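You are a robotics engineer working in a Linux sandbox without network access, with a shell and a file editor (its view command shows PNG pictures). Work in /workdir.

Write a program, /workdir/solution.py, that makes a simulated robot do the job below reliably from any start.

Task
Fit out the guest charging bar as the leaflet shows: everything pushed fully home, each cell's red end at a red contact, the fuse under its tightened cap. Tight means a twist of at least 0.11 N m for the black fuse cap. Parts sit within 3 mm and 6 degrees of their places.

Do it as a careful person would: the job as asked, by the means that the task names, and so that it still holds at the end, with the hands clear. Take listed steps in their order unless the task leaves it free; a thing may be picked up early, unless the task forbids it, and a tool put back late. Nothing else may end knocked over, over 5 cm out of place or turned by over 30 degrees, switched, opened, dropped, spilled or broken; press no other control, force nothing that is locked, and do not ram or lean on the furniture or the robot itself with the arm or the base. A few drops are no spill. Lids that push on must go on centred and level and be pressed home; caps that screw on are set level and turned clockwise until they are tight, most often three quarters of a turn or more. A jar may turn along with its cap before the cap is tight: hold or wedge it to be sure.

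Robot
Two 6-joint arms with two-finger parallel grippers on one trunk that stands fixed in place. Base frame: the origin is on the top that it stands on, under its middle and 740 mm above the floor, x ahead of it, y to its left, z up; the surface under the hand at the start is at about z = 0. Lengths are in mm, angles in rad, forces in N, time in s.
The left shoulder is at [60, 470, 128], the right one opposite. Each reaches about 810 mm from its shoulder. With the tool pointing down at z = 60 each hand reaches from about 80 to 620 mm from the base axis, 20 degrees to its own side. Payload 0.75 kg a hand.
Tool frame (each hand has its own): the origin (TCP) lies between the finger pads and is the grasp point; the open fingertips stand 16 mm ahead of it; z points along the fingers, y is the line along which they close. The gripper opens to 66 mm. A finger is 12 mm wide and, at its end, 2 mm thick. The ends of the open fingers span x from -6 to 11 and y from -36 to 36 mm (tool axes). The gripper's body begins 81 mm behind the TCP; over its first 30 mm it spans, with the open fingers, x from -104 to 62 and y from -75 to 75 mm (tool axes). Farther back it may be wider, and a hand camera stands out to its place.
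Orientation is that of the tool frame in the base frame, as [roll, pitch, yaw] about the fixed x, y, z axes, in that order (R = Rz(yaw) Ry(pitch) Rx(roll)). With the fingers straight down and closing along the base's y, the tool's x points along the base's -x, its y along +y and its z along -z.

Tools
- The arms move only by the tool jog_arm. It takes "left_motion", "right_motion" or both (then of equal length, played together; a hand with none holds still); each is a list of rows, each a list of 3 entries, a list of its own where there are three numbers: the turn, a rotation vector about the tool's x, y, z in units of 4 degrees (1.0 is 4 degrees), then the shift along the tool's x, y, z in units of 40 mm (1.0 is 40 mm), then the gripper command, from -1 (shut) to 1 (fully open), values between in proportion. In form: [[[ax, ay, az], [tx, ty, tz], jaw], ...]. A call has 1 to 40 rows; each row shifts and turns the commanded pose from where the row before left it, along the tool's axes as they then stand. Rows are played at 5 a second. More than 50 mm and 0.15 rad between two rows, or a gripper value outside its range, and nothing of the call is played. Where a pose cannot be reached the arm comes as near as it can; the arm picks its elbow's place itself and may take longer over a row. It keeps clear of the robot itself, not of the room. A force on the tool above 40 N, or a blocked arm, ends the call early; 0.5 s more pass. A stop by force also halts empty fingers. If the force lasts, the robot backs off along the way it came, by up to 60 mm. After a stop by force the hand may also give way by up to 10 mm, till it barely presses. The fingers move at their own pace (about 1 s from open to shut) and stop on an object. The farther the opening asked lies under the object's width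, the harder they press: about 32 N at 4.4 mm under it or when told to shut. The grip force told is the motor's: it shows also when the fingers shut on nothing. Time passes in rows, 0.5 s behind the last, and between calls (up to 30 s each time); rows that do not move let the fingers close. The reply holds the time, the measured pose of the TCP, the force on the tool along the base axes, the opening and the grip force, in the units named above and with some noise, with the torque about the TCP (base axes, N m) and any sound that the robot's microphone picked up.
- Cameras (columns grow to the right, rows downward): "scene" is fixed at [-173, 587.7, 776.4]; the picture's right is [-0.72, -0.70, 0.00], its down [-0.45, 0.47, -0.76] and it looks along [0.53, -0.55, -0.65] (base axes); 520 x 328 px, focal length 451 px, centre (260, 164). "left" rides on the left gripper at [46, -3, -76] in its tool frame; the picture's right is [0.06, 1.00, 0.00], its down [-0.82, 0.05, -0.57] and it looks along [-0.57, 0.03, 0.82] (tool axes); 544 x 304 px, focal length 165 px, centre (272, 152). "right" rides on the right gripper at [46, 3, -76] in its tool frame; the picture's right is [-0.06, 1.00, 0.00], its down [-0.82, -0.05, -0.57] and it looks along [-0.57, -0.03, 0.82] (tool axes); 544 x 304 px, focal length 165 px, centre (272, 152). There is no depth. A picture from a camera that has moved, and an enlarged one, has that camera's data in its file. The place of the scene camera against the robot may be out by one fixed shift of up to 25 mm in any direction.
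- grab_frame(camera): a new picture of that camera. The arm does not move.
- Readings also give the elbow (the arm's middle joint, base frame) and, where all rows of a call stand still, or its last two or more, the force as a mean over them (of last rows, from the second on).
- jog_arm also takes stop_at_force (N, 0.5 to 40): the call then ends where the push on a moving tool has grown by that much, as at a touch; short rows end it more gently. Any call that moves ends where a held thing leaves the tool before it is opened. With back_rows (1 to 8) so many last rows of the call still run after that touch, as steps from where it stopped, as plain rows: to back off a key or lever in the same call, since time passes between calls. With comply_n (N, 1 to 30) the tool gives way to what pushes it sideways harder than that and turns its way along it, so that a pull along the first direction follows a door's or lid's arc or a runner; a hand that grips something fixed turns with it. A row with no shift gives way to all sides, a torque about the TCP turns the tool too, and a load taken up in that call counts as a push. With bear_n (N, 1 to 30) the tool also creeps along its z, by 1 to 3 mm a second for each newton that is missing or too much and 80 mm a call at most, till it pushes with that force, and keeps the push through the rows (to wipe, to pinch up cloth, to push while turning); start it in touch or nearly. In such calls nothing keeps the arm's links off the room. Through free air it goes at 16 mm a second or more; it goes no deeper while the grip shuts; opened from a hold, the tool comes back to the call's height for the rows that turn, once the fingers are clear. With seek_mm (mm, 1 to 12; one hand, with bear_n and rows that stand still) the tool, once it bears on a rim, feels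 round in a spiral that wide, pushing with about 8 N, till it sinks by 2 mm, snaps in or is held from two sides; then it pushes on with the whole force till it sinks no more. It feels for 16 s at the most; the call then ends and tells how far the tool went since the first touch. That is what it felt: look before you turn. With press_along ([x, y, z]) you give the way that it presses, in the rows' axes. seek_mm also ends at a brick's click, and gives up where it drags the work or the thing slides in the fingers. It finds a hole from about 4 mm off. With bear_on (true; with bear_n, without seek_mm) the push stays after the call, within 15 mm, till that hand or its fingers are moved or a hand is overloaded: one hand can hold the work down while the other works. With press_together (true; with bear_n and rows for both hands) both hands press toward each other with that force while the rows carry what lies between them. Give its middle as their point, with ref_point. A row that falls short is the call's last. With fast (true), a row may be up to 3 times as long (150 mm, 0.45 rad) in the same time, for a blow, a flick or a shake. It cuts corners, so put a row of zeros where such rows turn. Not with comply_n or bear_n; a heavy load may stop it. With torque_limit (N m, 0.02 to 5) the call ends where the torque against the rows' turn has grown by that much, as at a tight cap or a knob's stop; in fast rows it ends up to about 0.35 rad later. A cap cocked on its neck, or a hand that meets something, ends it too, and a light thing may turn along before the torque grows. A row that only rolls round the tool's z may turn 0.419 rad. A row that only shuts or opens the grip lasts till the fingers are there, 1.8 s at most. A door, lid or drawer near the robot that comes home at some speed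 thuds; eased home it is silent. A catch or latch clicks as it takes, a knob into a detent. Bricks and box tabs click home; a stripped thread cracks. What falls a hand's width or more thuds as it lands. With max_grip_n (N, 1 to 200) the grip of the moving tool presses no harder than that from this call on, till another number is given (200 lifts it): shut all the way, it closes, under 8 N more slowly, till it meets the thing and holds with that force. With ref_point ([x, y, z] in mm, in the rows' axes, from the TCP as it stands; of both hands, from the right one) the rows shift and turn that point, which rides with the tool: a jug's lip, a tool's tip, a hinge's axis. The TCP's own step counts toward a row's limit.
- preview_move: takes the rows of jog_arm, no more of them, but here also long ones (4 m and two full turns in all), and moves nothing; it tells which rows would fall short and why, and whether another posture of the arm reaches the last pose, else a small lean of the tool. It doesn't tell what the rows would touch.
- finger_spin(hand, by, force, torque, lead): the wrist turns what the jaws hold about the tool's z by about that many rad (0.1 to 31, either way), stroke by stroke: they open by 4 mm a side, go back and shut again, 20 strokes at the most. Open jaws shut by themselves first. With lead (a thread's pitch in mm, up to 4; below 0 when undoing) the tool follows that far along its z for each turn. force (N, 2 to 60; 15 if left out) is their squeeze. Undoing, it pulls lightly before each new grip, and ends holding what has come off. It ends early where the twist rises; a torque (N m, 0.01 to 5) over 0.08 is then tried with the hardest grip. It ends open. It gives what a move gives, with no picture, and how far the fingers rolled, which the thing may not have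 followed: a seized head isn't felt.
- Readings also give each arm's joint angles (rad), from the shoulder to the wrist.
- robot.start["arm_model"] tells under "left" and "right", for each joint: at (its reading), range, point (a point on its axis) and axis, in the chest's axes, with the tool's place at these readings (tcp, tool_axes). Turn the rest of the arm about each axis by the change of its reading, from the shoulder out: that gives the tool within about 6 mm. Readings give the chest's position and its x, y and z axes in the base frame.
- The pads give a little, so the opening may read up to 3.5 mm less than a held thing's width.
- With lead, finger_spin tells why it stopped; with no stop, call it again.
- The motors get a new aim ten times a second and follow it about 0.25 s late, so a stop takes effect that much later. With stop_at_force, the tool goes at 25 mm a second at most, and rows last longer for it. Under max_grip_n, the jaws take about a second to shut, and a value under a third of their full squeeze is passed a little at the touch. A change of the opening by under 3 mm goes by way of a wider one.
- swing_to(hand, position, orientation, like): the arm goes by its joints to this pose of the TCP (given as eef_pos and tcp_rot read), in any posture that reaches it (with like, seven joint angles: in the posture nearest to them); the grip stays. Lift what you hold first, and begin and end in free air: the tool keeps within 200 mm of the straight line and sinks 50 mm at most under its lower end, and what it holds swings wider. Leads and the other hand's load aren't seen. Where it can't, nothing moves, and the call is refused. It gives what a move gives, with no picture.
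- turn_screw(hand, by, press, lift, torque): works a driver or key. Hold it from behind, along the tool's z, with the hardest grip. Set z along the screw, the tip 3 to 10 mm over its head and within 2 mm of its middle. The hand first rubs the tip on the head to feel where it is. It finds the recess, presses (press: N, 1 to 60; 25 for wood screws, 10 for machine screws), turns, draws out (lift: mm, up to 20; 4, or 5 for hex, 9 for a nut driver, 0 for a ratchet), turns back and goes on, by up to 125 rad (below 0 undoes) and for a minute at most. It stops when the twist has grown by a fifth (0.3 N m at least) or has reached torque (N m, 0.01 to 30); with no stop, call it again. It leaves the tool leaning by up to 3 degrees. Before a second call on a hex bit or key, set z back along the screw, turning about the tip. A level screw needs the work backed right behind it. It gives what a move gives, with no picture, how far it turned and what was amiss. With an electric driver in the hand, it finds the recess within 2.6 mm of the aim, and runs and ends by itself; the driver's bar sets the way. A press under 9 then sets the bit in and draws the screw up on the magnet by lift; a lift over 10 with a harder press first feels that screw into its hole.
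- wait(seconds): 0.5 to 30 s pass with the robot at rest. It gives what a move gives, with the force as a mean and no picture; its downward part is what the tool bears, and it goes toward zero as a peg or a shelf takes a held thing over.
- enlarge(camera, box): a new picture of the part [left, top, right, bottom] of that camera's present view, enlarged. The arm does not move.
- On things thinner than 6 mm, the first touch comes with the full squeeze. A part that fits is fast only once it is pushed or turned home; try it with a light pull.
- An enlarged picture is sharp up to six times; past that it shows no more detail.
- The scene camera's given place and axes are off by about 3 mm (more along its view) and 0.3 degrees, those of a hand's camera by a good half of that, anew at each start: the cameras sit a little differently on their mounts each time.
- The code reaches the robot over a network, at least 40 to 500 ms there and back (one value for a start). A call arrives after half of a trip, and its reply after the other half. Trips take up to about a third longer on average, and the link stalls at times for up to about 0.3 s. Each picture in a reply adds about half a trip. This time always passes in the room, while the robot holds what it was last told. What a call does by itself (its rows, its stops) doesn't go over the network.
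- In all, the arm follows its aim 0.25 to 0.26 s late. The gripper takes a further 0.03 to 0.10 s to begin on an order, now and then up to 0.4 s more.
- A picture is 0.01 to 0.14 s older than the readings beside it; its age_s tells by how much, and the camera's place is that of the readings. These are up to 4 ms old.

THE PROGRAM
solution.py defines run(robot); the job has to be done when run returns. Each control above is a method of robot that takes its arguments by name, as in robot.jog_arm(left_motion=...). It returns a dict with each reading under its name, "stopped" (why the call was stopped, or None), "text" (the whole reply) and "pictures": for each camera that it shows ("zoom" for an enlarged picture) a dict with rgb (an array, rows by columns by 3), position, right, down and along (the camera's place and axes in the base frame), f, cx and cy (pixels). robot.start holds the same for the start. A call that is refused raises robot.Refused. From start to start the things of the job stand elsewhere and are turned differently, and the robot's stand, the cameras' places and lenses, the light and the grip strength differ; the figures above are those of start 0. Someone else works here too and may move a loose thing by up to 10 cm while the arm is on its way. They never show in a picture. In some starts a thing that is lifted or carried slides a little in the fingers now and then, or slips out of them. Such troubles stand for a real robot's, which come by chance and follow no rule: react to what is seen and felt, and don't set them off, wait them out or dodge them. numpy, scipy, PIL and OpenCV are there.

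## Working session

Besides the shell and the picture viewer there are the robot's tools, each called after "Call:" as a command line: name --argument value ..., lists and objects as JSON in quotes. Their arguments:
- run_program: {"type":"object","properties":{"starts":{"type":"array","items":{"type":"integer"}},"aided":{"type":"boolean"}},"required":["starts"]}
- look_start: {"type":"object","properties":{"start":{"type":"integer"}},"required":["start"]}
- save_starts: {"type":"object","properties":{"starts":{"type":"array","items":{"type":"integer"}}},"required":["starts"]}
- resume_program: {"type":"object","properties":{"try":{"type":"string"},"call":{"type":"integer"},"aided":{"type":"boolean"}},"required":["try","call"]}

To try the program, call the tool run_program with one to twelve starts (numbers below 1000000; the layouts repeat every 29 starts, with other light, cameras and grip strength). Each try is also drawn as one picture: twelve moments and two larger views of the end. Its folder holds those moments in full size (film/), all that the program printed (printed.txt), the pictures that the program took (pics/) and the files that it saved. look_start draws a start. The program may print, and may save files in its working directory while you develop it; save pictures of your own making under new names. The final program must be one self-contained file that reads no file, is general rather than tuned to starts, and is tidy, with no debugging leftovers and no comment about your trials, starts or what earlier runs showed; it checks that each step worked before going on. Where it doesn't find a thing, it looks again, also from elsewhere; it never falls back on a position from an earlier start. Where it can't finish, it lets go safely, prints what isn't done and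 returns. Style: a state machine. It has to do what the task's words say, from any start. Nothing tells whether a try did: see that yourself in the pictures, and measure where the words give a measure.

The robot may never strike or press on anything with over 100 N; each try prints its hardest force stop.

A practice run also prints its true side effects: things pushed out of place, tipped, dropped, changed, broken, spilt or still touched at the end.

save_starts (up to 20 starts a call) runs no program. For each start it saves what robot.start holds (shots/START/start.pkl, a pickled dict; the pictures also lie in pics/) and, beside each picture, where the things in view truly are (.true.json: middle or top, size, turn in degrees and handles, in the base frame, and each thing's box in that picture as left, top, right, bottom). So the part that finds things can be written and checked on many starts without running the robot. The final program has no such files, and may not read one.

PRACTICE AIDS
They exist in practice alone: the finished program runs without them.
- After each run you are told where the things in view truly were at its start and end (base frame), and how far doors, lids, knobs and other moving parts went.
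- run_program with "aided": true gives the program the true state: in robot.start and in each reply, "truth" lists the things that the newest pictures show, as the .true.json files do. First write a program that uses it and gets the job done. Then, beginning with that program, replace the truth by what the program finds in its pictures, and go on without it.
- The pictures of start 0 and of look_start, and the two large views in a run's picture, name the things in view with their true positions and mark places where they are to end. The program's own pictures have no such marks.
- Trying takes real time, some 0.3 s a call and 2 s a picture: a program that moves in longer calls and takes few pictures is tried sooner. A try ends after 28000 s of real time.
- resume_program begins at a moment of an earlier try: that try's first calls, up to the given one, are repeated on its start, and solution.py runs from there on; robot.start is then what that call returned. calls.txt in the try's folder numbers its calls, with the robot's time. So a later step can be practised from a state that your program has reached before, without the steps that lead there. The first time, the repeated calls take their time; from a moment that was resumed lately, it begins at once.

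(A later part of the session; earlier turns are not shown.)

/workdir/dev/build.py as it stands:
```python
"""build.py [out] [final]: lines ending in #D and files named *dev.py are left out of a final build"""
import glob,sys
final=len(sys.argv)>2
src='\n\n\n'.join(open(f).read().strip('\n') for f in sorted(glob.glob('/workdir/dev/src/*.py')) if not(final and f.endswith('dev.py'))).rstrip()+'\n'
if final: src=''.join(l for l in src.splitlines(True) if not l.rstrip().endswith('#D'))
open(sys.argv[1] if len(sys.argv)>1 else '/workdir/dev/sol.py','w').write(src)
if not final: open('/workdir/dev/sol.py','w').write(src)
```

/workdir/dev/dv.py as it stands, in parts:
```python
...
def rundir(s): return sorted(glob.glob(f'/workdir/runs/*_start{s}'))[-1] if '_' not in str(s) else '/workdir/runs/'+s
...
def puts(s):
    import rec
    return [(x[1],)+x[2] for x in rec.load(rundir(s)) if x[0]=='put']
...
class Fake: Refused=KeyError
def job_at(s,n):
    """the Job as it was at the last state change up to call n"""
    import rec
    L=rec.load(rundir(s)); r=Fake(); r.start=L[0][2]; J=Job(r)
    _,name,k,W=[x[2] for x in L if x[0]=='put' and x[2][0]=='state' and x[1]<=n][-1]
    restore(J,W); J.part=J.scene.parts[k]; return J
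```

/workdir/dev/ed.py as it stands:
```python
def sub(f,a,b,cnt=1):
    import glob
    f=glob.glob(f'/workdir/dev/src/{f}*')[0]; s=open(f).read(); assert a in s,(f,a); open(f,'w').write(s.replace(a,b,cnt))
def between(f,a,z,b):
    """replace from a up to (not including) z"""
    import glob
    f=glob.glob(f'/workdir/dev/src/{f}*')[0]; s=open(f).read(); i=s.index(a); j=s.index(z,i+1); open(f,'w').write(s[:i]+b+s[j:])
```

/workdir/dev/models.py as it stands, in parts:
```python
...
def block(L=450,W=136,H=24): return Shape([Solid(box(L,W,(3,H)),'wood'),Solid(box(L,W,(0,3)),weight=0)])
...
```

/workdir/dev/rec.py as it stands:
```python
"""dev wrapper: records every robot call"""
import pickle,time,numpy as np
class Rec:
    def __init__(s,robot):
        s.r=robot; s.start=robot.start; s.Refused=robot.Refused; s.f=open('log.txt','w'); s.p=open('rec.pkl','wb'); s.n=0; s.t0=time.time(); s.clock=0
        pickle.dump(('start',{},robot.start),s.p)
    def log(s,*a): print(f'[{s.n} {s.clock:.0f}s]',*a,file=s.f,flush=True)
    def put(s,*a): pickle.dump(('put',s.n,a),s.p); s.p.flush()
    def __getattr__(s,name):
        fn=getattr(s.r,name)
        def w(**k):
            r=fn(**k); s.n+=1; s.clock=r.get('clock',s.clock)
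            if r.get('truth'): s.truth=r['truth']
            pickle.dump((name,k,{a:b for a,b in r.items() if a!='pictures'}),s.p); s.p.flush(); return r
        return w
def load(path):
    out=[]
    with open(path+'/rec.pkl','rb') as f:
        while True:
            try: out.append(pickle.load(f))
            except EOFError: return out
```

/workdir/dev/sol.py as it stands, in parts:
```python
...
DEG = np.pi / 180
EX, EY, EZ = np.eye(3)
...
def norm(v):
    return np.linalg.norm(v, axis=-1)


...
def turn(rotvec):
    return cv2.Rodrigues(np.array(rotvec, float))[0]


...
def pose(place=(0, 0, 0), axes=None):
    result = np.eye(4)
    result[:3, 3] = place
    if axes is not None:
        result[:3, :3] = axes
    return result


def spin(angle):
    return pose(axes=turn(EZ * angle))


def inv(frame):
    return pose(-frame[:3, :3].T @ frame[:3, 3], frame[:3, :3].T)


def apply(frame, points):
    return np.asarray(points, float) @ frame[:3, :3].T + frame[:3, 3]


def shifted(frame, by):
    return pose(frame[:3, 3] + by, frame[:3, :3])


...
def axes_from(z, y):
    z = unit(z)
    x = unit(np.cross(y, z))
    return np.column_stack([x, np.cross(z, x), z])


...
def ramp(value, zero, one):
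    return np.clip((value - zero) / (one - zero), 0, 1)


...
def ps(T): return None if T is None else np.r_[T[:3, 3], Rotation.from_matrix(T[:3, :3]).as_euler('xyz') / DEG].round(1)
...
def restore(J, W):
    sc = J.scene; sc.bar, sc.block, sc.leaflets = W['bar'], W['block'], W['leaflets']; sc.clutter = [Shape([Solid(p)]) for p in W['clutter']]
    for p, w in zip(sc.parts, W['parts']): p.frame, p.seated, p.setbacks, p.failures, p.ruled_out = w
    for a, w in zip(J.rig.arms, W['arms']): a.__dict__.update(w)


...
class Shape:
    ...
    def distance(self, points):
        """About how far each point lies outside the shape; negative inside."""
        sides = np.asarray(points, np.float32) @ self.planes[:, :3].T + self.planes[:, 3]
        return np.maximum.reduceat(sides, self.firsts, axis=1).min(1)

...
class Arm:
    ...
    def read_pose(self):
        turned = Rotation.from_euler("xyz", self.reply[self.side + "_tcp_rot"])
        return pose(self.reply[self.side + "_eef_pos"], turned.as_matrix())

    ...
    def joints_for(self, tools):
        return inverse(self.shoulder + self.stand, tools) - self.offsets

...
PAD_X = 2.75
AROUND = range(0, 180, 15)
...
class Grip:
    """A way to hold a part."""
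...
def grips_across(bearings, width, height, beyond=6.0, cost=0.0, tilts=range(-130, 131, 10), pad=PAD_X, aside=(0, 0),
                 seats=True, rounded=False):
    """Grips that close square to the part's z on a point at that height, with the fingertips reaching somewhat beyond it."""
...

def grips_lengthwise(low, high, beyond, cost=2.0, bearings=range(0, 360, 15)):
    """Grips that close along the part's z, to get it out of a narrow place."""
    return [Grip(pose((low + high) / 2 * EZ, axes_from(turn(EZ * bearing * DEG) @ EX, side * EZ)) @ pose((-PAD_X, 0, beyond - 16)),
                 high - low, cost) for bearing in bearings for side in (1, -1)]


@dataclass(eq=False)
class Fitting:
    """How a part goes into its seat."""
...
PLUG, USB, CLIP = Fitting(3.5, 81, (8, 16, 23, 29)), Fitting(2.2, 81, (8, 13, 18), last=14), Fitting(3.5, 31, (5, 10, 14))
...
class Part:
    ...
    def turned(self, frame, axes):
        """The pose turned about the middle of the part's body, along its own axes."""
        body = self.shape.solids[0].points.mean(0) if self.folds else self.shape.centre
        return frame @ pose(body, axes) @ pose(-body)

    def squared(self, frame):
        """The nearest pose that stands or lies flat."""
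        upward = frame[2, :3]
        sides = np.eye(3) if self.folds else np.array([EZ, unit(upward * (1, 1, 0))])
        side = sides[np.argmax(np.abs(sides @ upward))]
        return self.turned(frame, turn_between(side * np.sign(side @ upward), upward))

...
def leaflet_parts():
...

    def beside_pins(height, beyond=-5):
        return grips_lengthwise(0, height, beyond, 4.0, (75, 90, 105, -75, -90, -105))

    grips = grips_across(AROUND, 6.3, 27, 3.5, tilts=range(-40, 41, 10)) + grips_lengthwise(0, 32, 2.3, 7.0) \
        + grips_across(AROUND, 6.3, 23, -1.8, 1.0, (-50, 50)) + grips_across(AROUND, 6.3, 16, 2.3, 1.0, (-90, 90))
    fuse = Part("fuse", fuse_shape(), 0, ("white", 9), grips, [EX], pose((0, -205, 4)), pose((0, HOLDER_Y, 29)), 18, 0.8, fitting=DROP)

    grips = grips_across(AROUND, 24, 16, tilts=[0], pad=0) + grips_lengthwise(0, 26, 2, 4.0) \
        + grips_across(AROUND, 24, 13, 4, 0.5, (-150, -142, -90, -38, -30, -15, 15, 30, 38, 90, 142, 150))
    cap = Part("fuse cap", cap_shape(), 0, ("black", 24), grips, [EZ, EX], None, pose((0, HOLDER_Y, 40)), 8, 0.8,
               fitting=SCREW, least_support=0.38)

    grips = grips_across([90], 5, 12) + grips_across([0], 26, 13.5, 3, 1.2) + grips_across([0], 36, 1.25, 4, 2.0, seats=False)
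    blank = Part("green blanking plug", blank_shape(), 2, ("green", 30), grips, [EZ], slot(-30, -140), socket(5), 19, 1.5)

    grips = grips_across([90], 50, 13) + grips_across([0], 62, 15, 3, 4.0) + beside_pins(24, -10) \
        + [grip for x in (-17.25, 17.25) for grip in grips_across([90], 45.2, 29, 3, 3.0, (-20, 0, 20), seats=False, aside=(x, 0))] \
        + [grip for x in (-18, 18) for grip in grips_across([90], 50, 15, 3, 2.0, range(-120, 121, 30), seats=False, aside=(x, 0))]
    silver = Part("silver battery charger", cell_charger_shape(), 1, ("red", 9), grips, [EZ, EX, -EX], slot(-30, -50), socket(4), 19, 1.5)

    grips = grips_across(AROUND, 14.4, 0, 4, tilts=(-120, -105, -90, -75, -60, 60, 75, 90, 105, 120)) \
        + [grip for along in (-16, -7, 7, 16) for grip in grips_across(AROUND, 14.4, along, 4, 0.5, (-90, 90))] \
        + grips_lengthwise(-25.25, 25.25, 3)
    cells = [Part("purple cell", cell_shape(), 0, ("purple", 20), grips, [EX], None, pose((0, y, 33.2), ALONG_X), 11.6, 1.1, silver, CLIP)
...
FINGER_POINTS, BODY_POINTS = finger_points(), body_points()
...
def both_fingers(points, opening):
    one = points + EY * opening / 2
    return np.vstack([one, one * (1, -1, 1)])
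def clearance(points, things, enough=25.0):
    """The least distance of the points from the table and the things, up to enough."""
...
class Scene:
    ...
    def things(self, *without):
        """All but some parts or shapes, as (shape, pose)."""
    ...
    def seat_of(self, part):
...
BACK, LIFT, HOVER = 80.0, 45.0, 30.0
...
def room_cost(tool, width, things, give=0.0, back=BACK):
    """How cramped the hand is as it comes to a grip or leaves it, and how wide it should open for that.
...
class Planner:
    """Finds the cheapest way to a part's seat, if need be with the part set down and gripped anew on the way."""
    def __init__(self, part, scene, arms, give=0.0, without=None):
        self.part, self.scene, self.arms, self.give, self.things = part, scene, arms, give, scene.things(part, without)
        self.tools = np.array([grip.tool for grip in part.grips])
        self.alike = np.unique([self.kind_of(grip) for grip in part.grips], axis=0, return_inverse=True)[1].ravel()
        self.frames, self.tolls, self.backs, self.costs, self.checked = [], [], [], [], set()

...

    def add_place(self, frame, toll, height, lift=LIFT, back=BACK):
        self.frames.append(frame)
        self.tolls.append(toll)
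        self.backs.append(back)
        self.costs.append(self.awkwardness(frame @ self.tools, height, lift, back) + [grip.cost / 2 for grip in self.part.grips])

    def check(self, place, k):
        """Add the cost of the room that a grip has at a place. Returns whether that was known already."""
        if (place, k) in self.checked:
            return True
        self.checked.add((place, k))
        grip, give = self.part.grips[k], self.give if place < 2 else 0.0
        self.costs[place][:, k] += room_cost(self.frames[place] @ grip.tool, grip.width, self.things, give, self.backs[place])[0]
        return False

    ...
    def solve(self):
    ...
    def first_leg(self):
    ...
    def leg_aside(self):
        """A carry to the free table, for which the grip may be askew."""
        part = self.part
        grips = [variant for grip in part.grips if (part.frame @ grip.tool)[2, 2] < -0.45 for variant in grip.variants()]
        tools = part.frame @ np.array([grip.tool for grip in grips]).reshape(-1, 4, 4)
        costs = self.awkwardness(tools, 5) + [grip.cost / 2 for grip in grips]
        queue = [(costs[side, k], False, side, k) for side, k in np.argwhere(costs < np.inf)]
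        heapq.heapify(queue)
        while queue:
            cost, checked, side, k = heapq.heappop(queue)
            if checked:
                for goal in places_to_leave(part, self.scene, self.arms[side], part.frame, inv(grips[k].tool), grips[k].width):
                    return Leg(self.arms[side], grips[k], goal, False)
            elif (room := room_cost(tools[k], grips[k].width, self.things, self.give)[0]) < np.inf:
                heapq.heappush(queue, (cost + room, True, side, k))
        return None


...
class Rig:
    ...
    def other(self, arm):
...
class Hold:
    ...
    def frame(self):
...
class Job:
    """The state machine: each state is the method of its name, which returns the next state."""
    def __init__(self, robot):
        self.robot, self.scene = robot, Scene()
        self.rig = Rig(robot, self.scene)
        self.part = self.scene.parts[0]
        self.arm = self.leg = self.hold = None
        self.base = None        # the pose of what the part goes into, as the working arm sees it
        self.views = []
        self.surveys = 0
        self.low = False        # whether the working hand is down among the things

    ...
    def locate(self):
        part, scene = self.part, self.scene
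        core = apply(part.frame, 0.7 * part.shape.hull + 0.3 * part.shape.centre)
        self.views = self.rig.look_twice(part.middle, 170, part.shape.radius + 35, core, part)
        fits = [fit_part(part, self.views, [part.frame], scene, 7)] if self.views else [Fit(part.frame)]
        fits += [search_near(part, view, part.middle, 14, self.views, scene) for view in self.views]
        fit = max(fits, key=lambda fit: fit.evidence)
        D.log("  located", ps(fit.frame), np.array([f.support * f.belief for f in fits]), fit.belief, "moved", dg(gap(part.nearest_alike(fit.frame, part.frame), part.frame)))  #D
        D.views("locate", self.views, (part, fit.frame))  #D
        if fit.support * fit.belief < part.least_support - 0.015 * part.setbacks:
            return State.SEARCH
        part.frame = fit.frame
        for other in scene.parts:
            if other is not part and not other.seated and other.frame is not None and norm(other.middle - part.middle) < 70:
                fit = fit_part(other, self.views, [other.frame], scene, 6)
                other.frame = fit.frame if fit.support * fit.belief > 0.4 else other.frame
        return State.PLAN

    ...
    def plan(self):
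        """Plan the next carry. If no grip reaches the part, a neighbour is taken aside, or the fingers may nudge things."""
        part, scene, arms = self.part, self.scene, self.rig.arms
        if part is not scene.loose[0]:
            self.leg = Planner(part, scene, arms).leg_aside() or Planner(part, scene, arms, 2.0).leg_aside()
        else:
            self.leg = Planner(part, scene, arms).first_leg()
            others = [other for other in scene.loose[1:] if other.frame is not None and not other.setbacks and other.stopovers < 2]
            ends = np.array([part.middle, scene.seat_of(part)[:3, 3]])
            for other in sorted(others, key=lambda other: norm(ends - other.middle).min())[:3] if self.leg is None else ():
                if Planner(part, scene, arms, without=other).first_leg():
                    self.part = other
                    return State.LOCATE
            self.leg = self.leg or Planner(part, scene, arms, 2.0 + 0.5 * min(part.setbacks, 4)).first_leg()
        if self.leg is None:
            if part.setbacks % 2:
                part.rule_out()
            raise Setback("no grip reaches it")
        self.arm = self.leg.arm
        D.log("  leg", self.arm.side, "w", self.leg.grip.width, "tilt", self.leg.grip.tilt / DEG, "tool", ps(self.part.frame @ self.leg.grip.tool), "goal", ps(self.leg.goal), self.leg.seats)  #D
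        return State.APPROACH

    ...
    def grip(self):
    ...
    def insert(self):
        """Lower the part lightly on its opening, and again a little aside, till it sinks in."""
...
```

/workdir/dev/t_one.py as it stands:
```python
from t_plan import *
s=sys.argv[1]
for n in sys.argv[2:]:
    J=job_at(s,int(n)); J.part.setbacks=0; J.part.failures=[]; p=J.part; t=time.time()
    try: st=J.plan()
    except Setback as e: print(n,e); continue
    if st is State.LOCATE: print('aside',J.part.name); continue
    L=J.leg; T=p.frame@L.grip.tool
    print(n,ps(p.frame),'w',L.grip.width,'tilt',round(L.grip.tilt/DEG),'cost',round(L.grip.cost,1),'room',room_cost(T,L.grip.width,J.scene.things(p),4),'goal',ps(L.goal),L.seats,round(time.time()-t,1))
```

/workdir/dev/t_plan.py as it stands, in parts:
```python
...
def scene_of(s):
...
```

```bash
cd /workdir/dev; cat > t_mc.py <<'E'
"""t_mc.py runs: move each loose part at random and see whether any grip takes it aside"""
from t_plan import *
rng=np.random.default_rng(1)
for s in sys.argv[1:]:
    rng=np.random.default_rng(int(s.split('start')[1]))
    J=scene_of(s); sc=J.scene; n=0; t=time.time()
    for p in sc.loose:
        home=p.frame
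        stored=p.slot is not None and norm((home-sc.block@p.slot)[:3,3])<10 or 'cell' in p.name
        for k in range(0 if stored else 24):
            a=rng.uniform(0,2*np.pi); d=rng.uniform(45,100); p.frame=home; c=pose(p.middle); yaw=rng.uniform(-.5,.5)
            F=p.squared(home) if 'green' not in p.name and 'yellow' not in p.name else home
            if abs(F[2,2])>0.9 and p.folds and p.fitting is PLUG and 'green' not in p.name and 'silver' not in p.name: F=p.turned(F,turn(EX*np.pi/2))
            F=shifted(c@spin(yaw)@inv(c)@F,(d*np.cos(a),d*np.sin(a),0)); F=shifted(F,-apply(F,p.shape.points)[:,2].min()*EZ); p.frame=F
            if clearance(np.vstack([apply(F,p.shape.points),p.middle])+5*EZ,sc.things(p))<4: continue
            n+=1
            if Planner(p,sc,J.rig.arms).leg_aside(): continue
            ok=Planner(p,sc,J.rig.arms,3.0).leg_aside()
            print(s,p.name,ps(F).round(),'reach',round(min(norm((p.middle-a.shoulder)[:2]) for a in J.rig.arms)),'nudge' if ok else 'NONE',flush=True)
        p.frame,p.seated=sc.seat_of(p),True
    print(s,'n',n,round(time.time()-t),flush=True)
E
python3 - <<'E' > /tmp/lay.txt
import glob,os
seen={}
for f in sorted(glob.glob('/tmp/sc_0*.pkl')):
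    s=os.path.basename(f)[3:-4]; seen[int(s.split('start')[1])%29]=s
print(' '.join(seen[k] for k in sorted(seen)))
E
wc -w /tmp/lay.txt; timeout 560 sh -c 'cat /tmp/lay.txt | xargs -n 5 -P 2 python3 t_mc.py' > /tmp/mc.txt; grep -v " n " /tmp/mc.txt; grep " n " /tmp/mc.txt | awk '{s+=$3;k++} END{print s,k}'
```

```text
28 /tmp/lay.txt
020_start1 fuse cap [ 575. -280.    0.    0.    0.  145.] reach 549 NONE
020_start1 fuse cap [ 573. -316.    0.    0.    0.  145.] reach 535 nudge
028_start268 fuse cap [ 647. -397.    0.    0.    0. -153.] reach 592 NONE
028_start268 fuse cap [ 641. -413.    0.    0.    0.  156.] reach 584 NONE
028_start268 fuse cap [ 634. -408.    0.   -0.    0.  179.] reach 577 nudge
028_start268 fuse cap [ 628. -341.    0.    0.    0. -157.] reach 583 nudge
028_start268 fuse cap [ 645. -357.    0.    0.    0. -151.] reach 596 NONE
028_start268 fuse cap [ 650. -441.    0.    0.    0. -162.] reach 590 NONE
027_start213 fuse cap [ 636. -277.    0.    0.    0.   -0.] reach 607 nudge
027_start213 blue flat-pin charger [584. 188.  14.  90.   0.  89.] reach 602 nudge
028_start245 green blanking plug [ 626. -420.   19.   -0.   -0.  119.] reach 569 nudge
028_start245 white USB charger [645. 158.  13.  90.   0. 150.] reach 664 NONE
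028_start245 white USB charger [640. 146.  13.  90.   0. 150.] reach 665 NONE
023_start27 fuse cap [ 672. -192.    0.    0.    0.   91.] reach 672 NONE
023_start27 fuse cap [ 642. -178.    0.    0.    0.   95.] reach 651 nudge
023_start27 fuse cap [ 658. -188.    0.    0.    0.  131.] reach 661 nudge
023_start27 fuse cap [ 652. -207.    0.    0.    0.  130.] reach 647 nudge
1293 28
```

```bash
cd /workdir/dev; awk '/== LOCATE teal/{f=1} f' ../runs/029_start342/log.txt | cut -c1-170 | grep -v "near\|miss\|base" | awk '/LOCATE yellow/{g=1} /INSPECT/{g=0} !g'
```

```text
[435 934s] == LOCATE teal mini fan cpu 116
[439 939s] located [415.1 36. 21.2 -0. -0. 90. ] [0.52 0.52 0.52] 1.00 moved [-1.4 0.5 -2.5 -0. -0. -0.7]
[439 939s] == PLAN teal mini fan cpu 119
[439 939s] leg left w 12 tilt 20.00 tool [415.1 36.8 47.6 180. 20. 90. ] goal [229.8 56.2 80. 0. 0. 90.2] True
[439 939s] == APPROACH teal mini fan cpu 119
[444 950s] == GRIP teal mini fan cpu 120
[449 959s] == CARRY teal mini fan cpu 120
[452 964s] slid [-0. 0.2 -0.2 -0.1 -0.4 -0.6] 1.01
[452 964s] in hand [ 0. 0.3 0. -0.2 -0.1 -0.7] 0.69 133.72
[452 964s] offset [ 0.77 0.17 29.44] [1. 0.5 0.4]
[452 964s] room 7.64 leeway 0.55 support 0.69
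[452 964s] == INSERT teal mini fan cpu 120
[454 966s] slid [ 0.1 0.1 0.4 -0.2 0.3 0.1] 1.00
[454 966s] in hand [ 0.3 -0.1 -0.6 0.1 -0. 0.3] 0.59 133.72
[454 966s] offset [-1.21 1.14 13.95] [ 0.2 -0.2 -0.2]
[458 974s] peck [0. 0.] [ 0.05 0.28 11.18] [0.59 0.72 5.38] IN [-0.7, 0.8, 9.6]
[459 974s] slid [-0.4 0.4 1.4 -0.6 0.4 0. ] 1.04
[459 974s] in hand [-0. 0.1 -0.1 -0.1 -0.1 0.2] 0.61 125.69
[459 974s] offset [0.06 0.46 5.21] [-0.4 -0.5 0. ]
[459 974s] == PRESS teal mini fan cpu 122
[460 976s] press 8 [0.79 1.55 2.35] [-0.3 -0.7 0.1] [4.1, -5.6, 12.6]
[461 978s] HEARD snap
[461 978s] press 13 [0.78 1.48 0.68] [-0.1 -0.7 0.4] [1.0, -0.1, 12.0]
[462 980s] press 14 [0.77 1.58 0.69] [ 0.1 -0.6 0.7] [1.7, 0.7, 13.6]
[463 981s] eased [0.68 1.52 0.71] [-0.3, 4.8, 5.5]
[463 981s] == RELEASE teal mini fan cpu 122
[465 985s] == CHECK teal mini fan cpu 122
[466 985s] check teal mini fan [-0.3 0.2 0.3 0.9 -0.2 -0.1] 0.79 163.30 1.00 of 2.00
[466 985s] == CHOOSE teal mini fan cpu 122
[523 1098s] == INSPECT yellow night light cpu 136
[525 1102s] check black USB charger [ 0.6 -0.3 -0.8 0.2 -0.6 -0. ] 0.86 120.85 1.00 of 2.00
[525 1102s] check white USB charger [ 0.2 -0.2 -0.5 0.1 -0.3 -0.4] 0.49 120.76 1.00 of 2.00
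[525 1102s] check teal mini fan [-1.1 -2. -0.4 3. -2.6 2. ] 0.67 237.81 0.81 of 2.00
[527 1106s] check teal mini fan [-0.4 -1.3 0.9 2.3 -2.5 1.7] 0.74 261.98 0.57 of 2.00
[527 1106s] check yellow night light [ 0.6 -1.4 1.4 1.8 1.8 0.8] 0.72 136.68 1.00 of 2.00
[529 1110s] check silver battery charger [ 0.1 -0.1 -0.1 -0.1 0.3 -0.1] 0.54 384.68 0.77 of 2.00
[529 1110s] check purple cell [ 0.4 -0.1 0. -0. 0. 0.5] 0.74 116.61 0.89 of 2.00
[529 1110s] check purple cell [-0.3 0.2 0.6 0.9 0. -0.8] 0.64 114.04 0.74 of 2.00
[529 1110s] check red travel adaptor [ 1.1 0.3 -1.8 -0.5 1.3 0.1] 0.66 103.67 1.00 of 2.00
[529 1110s] check blue flat-pin charger [-1.2 -0.3 1.7 -0.1 -0. -0.5] 0.75 184.69 0.88 of 2.00
[531 1114s] check fuse cap [-0.3 0.4 0.2 -0.3 -1.5 0. ] 0.52 137.46 1.00 of 2.00
[531 1114s] check green blanking plug [ 0.9 0.1 -1.9 0.3 1.6 1. ] 0.74 161.58 1.00 of 2.00
[531 1114s] == FINISH yellow night light cpu 138
```

```bash
cd /workdir/dev; awk '/== LOCATE yellow/{f=1} /INSPECT/{f=0} f' ../runs/029_start342/log.txt | cut -c1-170 | grep -v "near\|base\|slid\|=="; cat > t_near.py <<'E'
"""least distance of hand (and load) from the seated fan after each call"""
from dv import *
import rec
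for s in sys.argv[1:]:
    L=rec.load(rundir(s)); r=Fake(); r.start=L[0][2]; J=Job(r); n=0; state=None; out=[]
    for x in L[1:]:
        if x[0]=='put':
            if x[2][0]=='state': state=x[2][1]; restore(J,x[2][3])
            continue
        n+=1; fan=J.scene.parts[10]
        if x[0]=='jog_arm' and fan.seated:
            arm=J.rig.arms[0 if 'left_motion' in x[1] else 1]; arm.reply=x[2]; arm.read=arm.read_pose(); T=arm.tool
            d=[round(clearance(apply(T,P)+0,[(fan.shape,fan.frame)],60),1) for P in (both_fingers(FINGER_POINTS,arm.opening)[both_fingers(FINGER_POINTS,0)[:,2]<20],BODY_POINTS)]
            d=[round(float(fan.shape.distance(apply(inv(fan.frame)@T,P)).min()),1) for P in (both_fingers(FINGER_POINTS,arm.opening),BODY_POINTS)]
            if min(d)<15: out.append((n,state,d))
    chk=[l.split('fan')[1] for l in open(rundir(s)+'/log.txt') if 'check teal' in l]
    print(s,[c.split(']')[0] for c in chk]); 
    if len(sys.argv)==2:
        for o in out: print('  ',o)
    elif out: print('    ',min(out,key=lambda o:min(o[2])))
E
python3 t_near.py 029_start342
```

```text
[470 991s] located [ 287.2 -103.5 7. 75. 0.4 12.9] [0.75 0.75 0.76] 1.00 moved [-1.7 -0.8 -0.8 3.2 -1.4 0.4]
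[470 991s] leg right w 59 tilt -0.00 tool [ 292.7 -121. 25.2 171.8 29.3 4.4] goal [ 128.2 -97.1 5.4 75. 0.4 -149.7] False
[477 1014s] miss 18 [-0.82 -0.12 -0.18] [13.1, 12.7, -1.8]
[480 1019s] miss 0 [-0.25 -0.49 -0.17] [11.0, 11.2, -3.0]
[481 1021s] opening 58.20 of 59 miss [ 0.82 -1.25 -0.85] 8.50
[482 1022s] opening 57.80 of 59 miss [ 0.83 -1.14 -0.84] 30.10
[484 1028s] STOPPED stopped in row 16 (right hand): the held thing left the tool; the commanded pose is now the measured one
[484 1028s] SETBACK stopped in row 16 (right hand): the held thing left the tool; the commanded pose is now the measured one
[490 1037s] located [ 221.4 -101.6 210. 108.4 -5.5 91.8] [0. 0. 0.] 1.00 moved [-34.6 -16.5 15.3 4.9 48.2 131.5]
[494 1044s] searched [ 350.4 -73. 38.5 -124.3 -90. -104.4] 0.49 1.00
[494 1044s] SETBACK it was not where it had been
[498 1051s] located [346.4 -78.6 37. 68.9 -75.3 73.6] [0.82 0.82 0.82] 1.00 moved [ -4. -5.6 -1.4 -13.7 5.5 11.1]
[498 1051s] leg right w 28 tilt -40.00 tool [ 377.8 -105.4 49.7 -157.9 42.3 -20. ] goal [229.5 144.2 80. 0. 0. -89.8] True
[504 1062s] miss 18 [-0.09 -0.73 -0.57] [3.9, 2.0, 4.0]
[505 1064s] miss 0 [ 0.47 0.23 -0.66] [3.8, 1.0, 4.0]
[506 1067s] opening 26.90 of 28 miss [ 1.11 -0.6 1.74] 7.40
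[507 1068s] opening 26.20 of 28 miss [ 1.22 -0.6 1.94] 29.40
[510 1077s] in hand [ 1.1 -0.5 1.3 0.5 -0. 0.5] 0.71 72.45
[510 1077s] offset [-1.61 -0.73 41.56] [-0.6 0.4 0.1]
[510 1077s] room 1.08 leeway 0.42 support 0.71
[512 1080s] in hand [-0. 0.2 0. -0.1 -0. -0.3] 0.68 73.12
[512 1080s] offset [-0.19 0.09 20.93] [ 0.5 -0.3 -0.1]
[515 1086s] peck [0. 0.] [ 0.23 -0.27 12.11] [ 0.57 -0.42 6.31] IN [3.9, 5.2, 9.5]
[516 1086s] in hand [-0.1 0.6 0.1 -0.7 -0. -0.6] 0.71 72.45
[516 1086s] offset [0.11 0.31 5.37] [ 0.6 -0.9 0.4]
[517 1089s] press 8 [ 1.59 -0.54 2.19] [ 0.5 -0.7 0.5] [4.1, 7.7, 11.2]
[518 1091s] HEARD snap
[518 1091s] press 13 [ 1.92 -1.58 1.28] [ 0.1 -0.5 -0.1] [3.2, 4.1, 16.2]
[519 1092s] press 14 [ 2.35 -2.86 0.23] [-0.6 -0.2 -0.4] [-0.2, -1.8, 14.1]
[520 1094s] eased [ 2.36 -2.86 0.29] [-7.5, -14.6, 2.5]
[523 1098s] check yellow night light [ 0.9 -0.9 0.2 1.1 1.7 0.4] 0.80 108.47 0.99 of 2.00
029_start342 [' [-0.3 0.2 0.3 0.9 -0.2 -0.1', ' [-1.1 -2. -0.4 3. -2.6 2. ', ' [-0.4 -1.3 0.9 2.3 -2.5 1.7']
   (513, 'INSERT', [14.8, 20.0])
   (514, 'INSERT', [11.5, 17.0])
   (515, 'INSERT', [6.0, 13.4])
   (517, 'PRESS', [2.5, 12.2])
   (518, 'PRESS', [2.0, 12.2])
   (519, 'PRESS', [1.7, 12.6])
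   (520, 'PRESS', [2.6, 12.8])
   (521, 'RELEASE', [1.4, 10.6])
```

```bash
cd /workdir/dev; python3 t_near.py $(cd ../runs; ls -d 025_* 027_* 028_* 029_*) 2>&1 | tr -d "'" | paste -sd' ' | sed 's/ 02/\n02/g' | cut -c1-220
```

```text
025_start60 [ [-0.1 0.1 1.6 1.7 -0.3 -0.9,  [ 0.8 -0.5 -0.8 0.7 0.5 0.3]
025_start62 [ [ 0.2 -0.5 1.7 -0.1 0.2 0.7,  [ 1.1 -0.2 -0.6 -0.2 1.1 1.1]
025_start65 [ [-0. 0.1 0.4 -0.9 -0.1 0.4,  [ 0.5 -0.3 -0.4 -0. 0.2 0.5]
025_start67 [ [-0.2 0.4 0.6 0.8 -0.6 -2.3,  [ 0.6 0. -0.9 0. 0. -1.2]
025_start69 [ [ 0. 1.2 0.1 -0. 0.4 -0.7,  [ 1. 0.6 -0.8 -0.8 0.6 1.2]
025_start72 [ [-0.4 -0.8 1.3 -0.1 -0.7 0.2,  [ 0.6 -0.4 -0.8 -0.3 -0.2 1. ]
025_start73 [ [ 0.1 0.3 0.9 1.1 -0.6 -1. ,  [ 0.7 -0. -0.7 0.1 0.5 0.1]
025_start74 [ [ 0. 0.4 1.1 0.9 -0.1 -0.2,  [ 1.2 -0.1 -0.8 0. 0.9 0.8]
025_start75 [ [-0.1 -0.2 1. 1.6 -0.3 -1.2,  [ 0.8 -0.6 -0.8 0.7 0.1 -0. ]
025_start76 [ [ 0. -1.7 1.2 1. -0. 1. ,  [ 1.2 -1.4 -1.1 0.9 0.7 1.9]
025_start77 [ [ 0.2 0.2 0.6 1. -0.5 0.4,  [ 0.6 0. -0.8 -0.1 0.2 1.4]      (443, GRIP, [41.7, 11.7])
025_start78 [ [-0.1 0.2 0.4 0.6 0. -1.8,  [ 0.9 0.3 -0.7 -0.4 0.5 -0.1]
027_start213 [ [ 0.4 0.5 1.5 1.2 -0.4 -0.3,  [ 1.1 -0.1 -0.5 0. 1.3 0.2]
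027_start215 [ [-0.1 0.4 0.2 0.6 -0.3 -0.4,  [ 0.8 0. -1. -0.1 0.2 0.8]
027_start216 [ [-0. -0.6 -0.3 -0.2 -0. -0.6,  [ 1.2 -1.2 -1. 0.8 0.7 0.3]
027_start226 [ [ 0.3 0.1 1.2 1.4 0.5 -0.9,  [ 1.2 -0.2 -0.9 0.3 1.1 0.9]
027_start227 [ [-0.4 2. 1.5 -1.3 0.4 0.4,  [ 0.6 2.6 1.7 -2.2 0.1 0.7,  [ 1.6 2.1 1.8 -2.5 0.7 1.2,  [-0.3 -1.3 0.4 0.6 -0.5 0.1,  [ 0.9 -1.4 -0.7 1.2 0.4 1.5]      (480, APPROACH, [39.7, 5.8])
027_start228 [ [ 0.4 0.1 0.4 0.8 -0.1 -1.9,  [ 0.9 0.1 -0.8 -0.2 0.4 -0.8]
027_start231 [ [ 0.1 0. -0.1 -0.5 0.2 0.2,  [ 1.4 -1. -0.8 0.7 1.1 0.9]
027_start232 [ [ 0.4 0.2 1. -1.3 0.6 0.3,  [ 0.8 -0.3 -0.4 -0.3 0.8 0.3]      (515, PRESS, [22.0, 5.5])
027_start237 [ [ 0. 0.8 1.6 -0.2 -0. 0.5,  [ 0.7 -0.2 -0.7 -0.1 0.3 1.9]      (486, GRIP, [50.1, 12.0])
027_start239 [ [-0.1 -0.4 0.2 -0.6 -0.1 0.6,  [ 0.8 -0.9 -1. 0.3 0.2 1.2]
027_start254 [ [-0.5 0.8 1.1 -2.1 -0.8 0. ,  [ 0.3 0.4 -0.5 -0.9 -0.3 0.5]
027_start255 [ [ 0.3 0.9 2.1 0.4 -0.3 0.4,  [ 0.5 1.2 0.9 -0.7 0.1 -0.6,  [ 0.9 0.3 -0.5 -0.9 0.8 1.2]
028_start234 [ [-0.1 1.2 0.3 0. -0.3 -0.2,  [ 0.7 0.8 -0.6 -1. 0.3 1.2]
028_start236 [ [-0.4 -0.2 0.4 -1.1 -0.2 0.5,  [ 0.8 -0.8 -1. 0.3 0.2 1. ]
028_start240 [ [ 0.4 0.7 -0.2 -1.6 0.6 0.1,  [ 0.7 -0.1 -0.8 -0.6 0.3 0.7]      (438, GRIP, [45.0, 14.9])
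028_start244 [ [-0.1 1.5 0.8 -0. 0.4 0.6,  [ 0.8 0.9 -0.1 -1. 1. 1.4]
028_start245 [ [ 0.1 0. 0.2 1. -0.8 -0.8,  [ 0.6 0.3 -0.9 -0.4 -0.1 -0.2]
028_start256 [ [ 0.3 -0.4 0.8 1.3 -0.5 -1.2,  [ 1.2 -0.5 -1. 0.1 0.5 0.1,  [ 0.9 -0.5 -0.7 0.1 0.4 0.1]
028_start260 [ [-0. -0.6 1.9 0. 0. 0.1,  [ 1.4 0.2 -0.7 -0.6 1.3 0.6]
028_start266 [ [-0.5 0.1 0.6 -0.2 -0.8 0.1,  [ 0.4 0.1 -0.6 -0.2 -0.2 0.9]      (533, GRIP, [41.6, 11.8])
028_start268 [ [-0.2 -0.1 -0.2 -1.1 -0.2 -0.7,  [ 0.4 -1. -0.9 0.4 -0. -0. ]
028_start284 [ [ 0. -1. 1.3 0.4 -0. -0.1,  [ 0.7 -0.6 -0.8 0.1 0.5 0.4]
028_start285 [ [-0. 0.8 0.7 -2.2 -0. 0.3,  [ 1.4 0.2 -0.8 -1.2 1. 0.9]
028_start295 [ [-0. 0.2 0.4 0.8 -0.1 -0.9,  [ 0.9 0. -1. -0.1 0.4 0.4]      (502, GRIP, [49.9, 12.0])
029_start300 [ [-0.1 0.5 1.1 0.8 -0.2 -1.3,  [ 0.8 -0. -0.9 -0.1 0.4 -0.1]
029_start303 []
029_start306 [ [-0.1 1.5 1.8 -0.6 -0.2 -2. ,  [ 1.1 0.1 -0.8 -0.1 0.6 -0.5]
029_start309 [ [ 0.1 1.1 0.6 0.1 -0.1 0.6,  [ 0.7 0.7 -0.7 -0.8 0.4 1.6]      (517, GRIP, [38.7, 10.1])
029_start312 [ [-0.5 -0.6 2.1 -0.4 -0.7 0.2,  [-0.2 0.6 0.2 -1.1 -0.6 -0.9,  [ 0.2 -0.1 -0.6 -0.5 -0.4 0.8]
029_start313 [ [-0.1 1.4 0.4 -0.2 0.1 -0.5,  [ 0.7 0.9 -0.7 -1. 0.4 0.8]
029_start315 [ [ 0. 0.6 0.9 0.5 -0.8 0.2,  [ 0.2 0.6 -0.5 -0.8 -0.1 0.8]
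029_start318 [ [ 0.1 0.4 -0.2 -1.5 0.1 -0.1,  [ 1.2 -0.6 -0.6 -0. 0.9 0.7]
029_start324 [ [-0.1 0.8 0.6 0. -0.3 0.2,  [ 0.7 0.2 -0.9 -0.4 0.2 1.6]      (469, GRIP, [50.5, 12.7])
029_start331 [ [-0.1 0.8 0.6 0.5 -0. -1.1,  [ 0.8 0.4 -0.6 -0.4 0.6 0. ]
029_start342 [ [-0.3 0.2 0.3 0.9 -0.2 -0.1,  [-1.1 -2. -0.4 3. -2.6 2. ,  [-0.4 -1.3 0.9 2.3 -2.5 1.7]      (521, RELEASE, [1.4, 10.6])
029_start353 [ [ 0.1 0.6 1.1 0.8 -0.4 -0.2,  [ 1.3 0.2 -0.6 -0.4 1.2 1. ]      (458, GRIP, [46.9, 14.4])
```

```bash
cd /workdir/dev; cp sol.py /tmp/sol_old.py; cat > /tmp/e.py <<'E'
import sys; sys.path.insert(0,'/workdir/dev')
from ed import sub, between
between('60','def grips_lengthwise(','@dataclass(eq=False)\nclass Fitting','''def grips_lengthwise(low, high, beyond, cost=2.0, bearings=range(0, 360, 15), aside=(0, 0)):
    """Grips that close along the part's z, to get it out of a narrow place."""
    axes = [axes_from(turn(EZ * bearing * DEG) @ EX, side * EZ) for bearing in bearings for side in (1, -1)]
    return [Grip(pose((*aside, (low + high) / 2), each) @ pose((-PAD_X, 0, beyond - 16)), high - low, cost) for each in axes]


''')
sub('60','''    def beside_pins(height, beyond=-5):
        return grips_lengthwise(0, height, beyond, 4.0, (75, 90, 105, -75, -90, -105))
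''','''    def beside_pins(height, distance=5):
        return grips_lengthwise(0, height, 0, 4.0, range(45, 136, 15), (0, -distance)) \\
            + grips_lengthwise(0, height, 0, 4.0, range(225, 316, 15), (0, distance))
''')
sub('60','beside_pins(24, -10)','beside_pins(24, 10)')
sub('60','''(-150, -142, -90, -38, -30, -15, 15, 30, 38, 90, 142, 150))
''','''(-150, -142, -90, -38, -30, -15, 15, 30, 38, 90, 142, 150)) \\
        + grips_across(AROUND, 24, 16, 3, 4.0, (-58, -48, 48, 58), seats=False)
''')
sub('70','''        self.tools = np.array([grip.tool for grip in part.grips])
''','''        self.frail = [other for other in scene.parts if other.seated and other.fitting is USB]
        self.tools = np.array([grip.tool for grip in part.grips])
''')
sub('70','''    def add_place(''','''    def tightness(self, tool, width, give, back=BACK):
        """The cost of the hand's room, and of coming near a seated USB part, which leans at a touch."""
        hand = np.vstack([both_fingers(FINGER_POINTS, width + 10), BODY_POINTS, BODY_POINTS[::3] - back * EZ])
        gaps = [other.shape.distance(apply(inv(other.frame) @ tool, hand)).min() for other in self.frail]
        return room_cost(tool, width, self.things, give, back)[0] + sum(4 * ramp(each, 11, 3) for each in gaps)

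    def add_place(''')
sub('70','room_cost(self.frames[place] @ grip.tool, grip.width, self.things, give, self.backs[place])[0]','self.tightness(self.frames[place] @ grip.tool, grip.width, give, self.backs[place])')
sub('70','room_cost(tools[k], grips[k].width, self.things, self.give)[0]','self.tightness(tools[k], grips[k].width, self.give)')
sub('80','''        if fit.support * fit.belief < part.least_support - 0.015 * part.setbacks:
''','''        self.sureness = fit.support * fit.belief
        if self.sureness < part.least_support - 0.015 * part.setbacks:
''')
sub('80','''        self.surveys = 0
''','''        self.sureness = 0.0     # how well the last close look showed the part
        self.surveys = 0
''')
sub('80','if part.setbacks % 2:','if part.setbacks % 2 and self.sureness < 0.6:')
E
python3 /tmp/e.py; python3 build.py; python3 t_one.py 029_start342 498;  python3 t_one.py 027_start227 477; grep -n "yellow" -A2 ../runs/027_start227/log.txt | grep leg;  grep -n "yellow" -A2 ../runs/027_start232/log.txt | grep leg; cat > t_tmp.py <<'E'
from dv import *
J=job_at('029_start303',357); 
L=[x for x in puts('029_start303') if x[1]=='state' and x[0]==358 and x[2]=='PLAN'][0]; restore(J,L[4]); p=J.part
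J.plan(); L=J.leg; print(L.grip.width,ps(p.frame@L.grip.tool),L.grip.cost,ps(L.goal), L.arm.joints_for(p.frame@L.grip.tool))
print([len(p.grips) for p in J.scene.parts])
E
python3 t_tmp.py; python3 t_one.py 029_start303 340; echo 020_start1 028_start268 027_start213 028_start245 023_start27 | xargs -n 1 -P 2 python3 t_mc.py
```

```text
498 [346.38 -78.62  37.05  68.86 -75.27  73.63] w 28 tilt -40 cost 0.8 room (np.float64(0.41292449450818824), 44) goal [229.49 144.17  80.     0.     0.   -89.79] True 0.3
477 [140.13  71.67  11.94  72.22 -74.71 -88.52] w 12 tilt 90 cost 1.0 room (np.float64(0.12091891097845898), 28) goal [135.32  92.9   14.    90.   -81.   -51.  ] False 0.6
462-[452 914s] leg left w 59 tilt -90.00 tool [464.5 19.5 25. 178.1 -16.9 1.8] goal [139. 74.2 11. 70.7 -75.6 -87.7] False
479-[475 970s] leg left w 12 tilt 100.00 tool [ 130.2 71. 25.6 -165. 14.3 -13.1] goal [133.9 264.3 11. 72.2 -74.7 -28.2] False
496-[497 1018s] leg left w 28 tilt 50.00 tool [ 101.8 232.9 22.7 -162.1 -34.4 33.3] goal [231.8 145.6 80. 0. 0. -90.1] True
522-[521 1064s] leg left w 12 tilt -90.00 tool [ 270.6 133. 74.7 156.3 -14.1 -142.4] goal [131.2 266. 10.1 57.9 -62.6 -7.2] False
531-[528 1081s] leg left w 12 tilt 100.00 tool [ 278.8 129. 63.1 -165.5 16.3 47.2] goal [134. 264.1 10.4 -64.5 74.5 158.7] False
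548-[550 1124s] leg left w 28 tilt 50.00 tool [ 105.1 233.4 22.3 -162.1 -34.5 32.8] goal [231.8 145.6 80. 0. 0. -90.1] True
630-[650 1270s] leg left w 20 tilt 60.00 tool [ 127.6 180.5 22. -164.9 -20. -23.3] goal [231.8 145.6 80. 0. 0. 89.9] True
499-[492 954s] leg right w 28 tilt 30.00 tool [ 292.8 -136.3 57.3 180. 30. -39. ] goal [229.6 143.4 80. 0. 0. 89.7] True
40 [657.21 153.67  33.24 179.97  29.99 145.31] 4.0 [165.81 160.91  13.    90.     0.   150.  ] [-0.46  0.96  0.76 -0.12  0.89  0.12]
[360, 456, 124, 168, 480, 480, 244, 244, 244, 236, 142, 414]
340 [568.   151.9   13.01  90.     0.02 132.23] w 40 tilt -180 cost 4.0 room (np.float64(0.0), 56) goal [181.56 170.    13.    90.     0.   -90.  ] False 0.3
028_start268 fuse cap [ 647. -397.    0.    0.    0. -153.] reach 592 NONE
028_start268 fuse cap [ 641. -413.    0.    0.    0.  156.] reach 584 nudge
028_start268 fuse cap [ 634. -408.    0.   -0.    0.  179.] reach 577 nudge
020_start1 n 31 15
028_start268 n 43 26
028_start245 green blanking plug [ 626. -420.   19.   -0.   -0.  119.] reach 569 nudge
027_start213 n 68 20
028_start245 n 57 13
023_start27 fuse cap [ 672. -192.    0.    0.    0.   91.] reach 672 NONE
023_start27 fuse cap [ 642. -178.    0.    0.    0.   95.] reach 651 nudge
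023_start27 fuse cap [ 658. -188.    0.    0.    0.  131.] reach 661 nudge
023_start27 fuse cap [ 652. -207.    0.    0.    0.  130.] reach 647 nudge
023_start27 n 52 23
```

```bash
cd /workdir/dev; cat > t_tmp.py <<'E'
from dv import *
for s,n in (('029_start342',498),('027_start232',492),('027_start227',475)):
    J=job_at(s,n); p=J.part; p.failures=[]
    P=Planner(p,J.scene,J.rig.arms); L=P.first_leg(); fan=J.scene.parts[10]
    print(s,L.grip.width,L.grip.tilt/DEG,L.seats,ps(p.frame@L.grip.tool),ps(L.goal@L.grip.tool),P.solve()[0])
    for T,back in ((p.frame@L.grip.tool,BACK),(L.goal@L.grip.tool,0)):
        print('  ',[round(float(fan.shape.distance(apply(inv(fan.frame)@T,Q)).min()),1) for Q in (both_fingers(FINGER_POINTS,L.grip.width+10),BODY_POINTS,BODY_POINTS-back*EZ)])
E
python3 t_tmp.py; cp sol.py /tmp/sol_new.py; cp /tmp/sol_old.py sol.py; python3 t_tmp.py; cp /tmp/sol_new.py sol.py; sed -n '/^class Hold/,/^class Aim/p' src/75_rig.py
```

```text
029_start342 28 -39.99999999999999 True [ 377.77 -105.37   49.69 -157.9    42.34  -20.05] [234.11 136.24 122.16 180.   -40.   120.21] 10.428531533724094
   [146.4, 149.8, 192.3]
   [1.2, 9.9, 9.9]
027_start232 28 29.999999999999996 True [ 291.48 -137.2    57.25  179.99   30.    -69.02] [ 228.07  140.68  126.4  -180.     30.   -120.27] 2.1749618509981716
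   [168.8, 129.5, 167.8]
   [12.8, 19.8, 19.8]
027_start227 12 90.0 False [ 128.52   73.46   25.84 -174.41    4.62  -15.7 ] [125.51  84.76  26.99 180.     0.    39.  ] inf
   [58.3, 24.3, 38.4]
   [54.9, 28.0, 28.0]
029_start342 28 -39.99999999999999 True [ 377.77 -105.37   49.69 -157.9    42.34  -20.05] [234.11 136.24 122.16 180.   -40.   120.21] 6.428531533724094
   [146.4, 149.8, 192.3]
   [1.2, 9.9, 9.9]
027_start232 28 29.999999999999996 True [ 292.78 -136.26   57.25  179.99   30.    -39.02] [ 229.63  140.26  126.4  -180.     30.    -90.27] 1.922595421789299
   [156.2, 125.6, 157.4]
   [27.5, 9.6, 9.6]
027_start227 12 90.0 False [ 128.52   73.46   25.84 -174.41    4.62  -15.7 ] [125.51  84.76  26.99 180.     0.    39.  ] inf
   [58.3, 24.3, 38.4]
   [54.9, 28.0, 28.0]
class Hold:
    """A part in a hand."""

    def __init__(self, arm, part, grip):
        self.arm, self.part, self.grip = arm, part, grip
        self.pads = np.array([PAD_X, 0, 11])
        self.inside = self.pinched(inv(arm.tool) @ part.frame)
        self.support = self.best_support = 0.0

    def pinched(self, inside):
        """The nearest pose in the hand in which the part lies flat between the pads."""
        off = gap(inside @ self.grip.tool @ pose(self.pads), pose(self.pads))
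        return nudged(pose(self.pads), off * (1, 0, 1, 0, 1, 0)) @ pose(-self.pads) @ inv(self.grip.tool)

    @property
    def frame(self):
        return self.arm.tool @ self.inside

    @property
    def lost(self):
        return self.arm.opening < 2.0

    @property
    def load(self):
        return apply(self.inside, self.part.shape.hull)

    def tool_for(self, frame):
        return frame @ inv(self.inside)

    def check(self, stopped=None):
        if self.lost:
            raise Setback("it slipped out of the fingers")
        unless_stopped(stopped)

    def sight(self, view, others):
        """See anew how the part lies between the pads; search widely unless it is just as it was."""
        tool, shape, rounded = self.arm.tool, self.part.shape, self.grip.rounded
        expected = self.frame if rounded else tool @ self.pinched(self.inside)

        def fitted(guesses, slide, swing, tries):
            twist = max(swing, 0.05) if rounded else 0.02
            doubt = stiffness((slide, 0.5, slide), (twist, swing, twist), tool[:3, :3], apply(tool, self.pads) - expected[:3, 3])
            return best_fit([view], shape, guesses, min(slide * 1.5, 4), (expected, doubt), others, tries=tries)

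        fit = fitted([self.frame], 1.5, 0.004, 0 if self.support else 3)
        if fit.support < 0.9 * self.best_support or not self.support or rounded:
            slides = [np.r_[down * -tool[2, :3] * (1, 0, 1), 0, swing * DEG, 0]
                      for down, swing in itertools.product((0, 5, -5), (0, 10, -10, 22, -22))]
            guesses = [tool @ nudged(pose(self.pads), slide) @ pose(-self.pads) @ self.inside for slide in slides]
            slid = fitted(guesses + [self.frame @ spin(angle * DEG) for angle in (-24, -12, 12, 24) if rounded], 4.0, 0.2, 6)
            D.log("  slid", dg(gap(inv(tool) @ slid.frame, self.inside)), slid.evidence / fit.evidence)  #D
            fit = slid if slid.evidence > 1.15 * max(fit.evidence, 0) else fit
        D.log("  in hand", dg(gap(inv(tool) @ fit.frame, self.inside)), fit.support, fit.length)  #D
        self.inside, self.support = inv(tool) @ fit.frame, fit.support
        self.best_support = max(self.best_support, fit.support)


class Aim:
```

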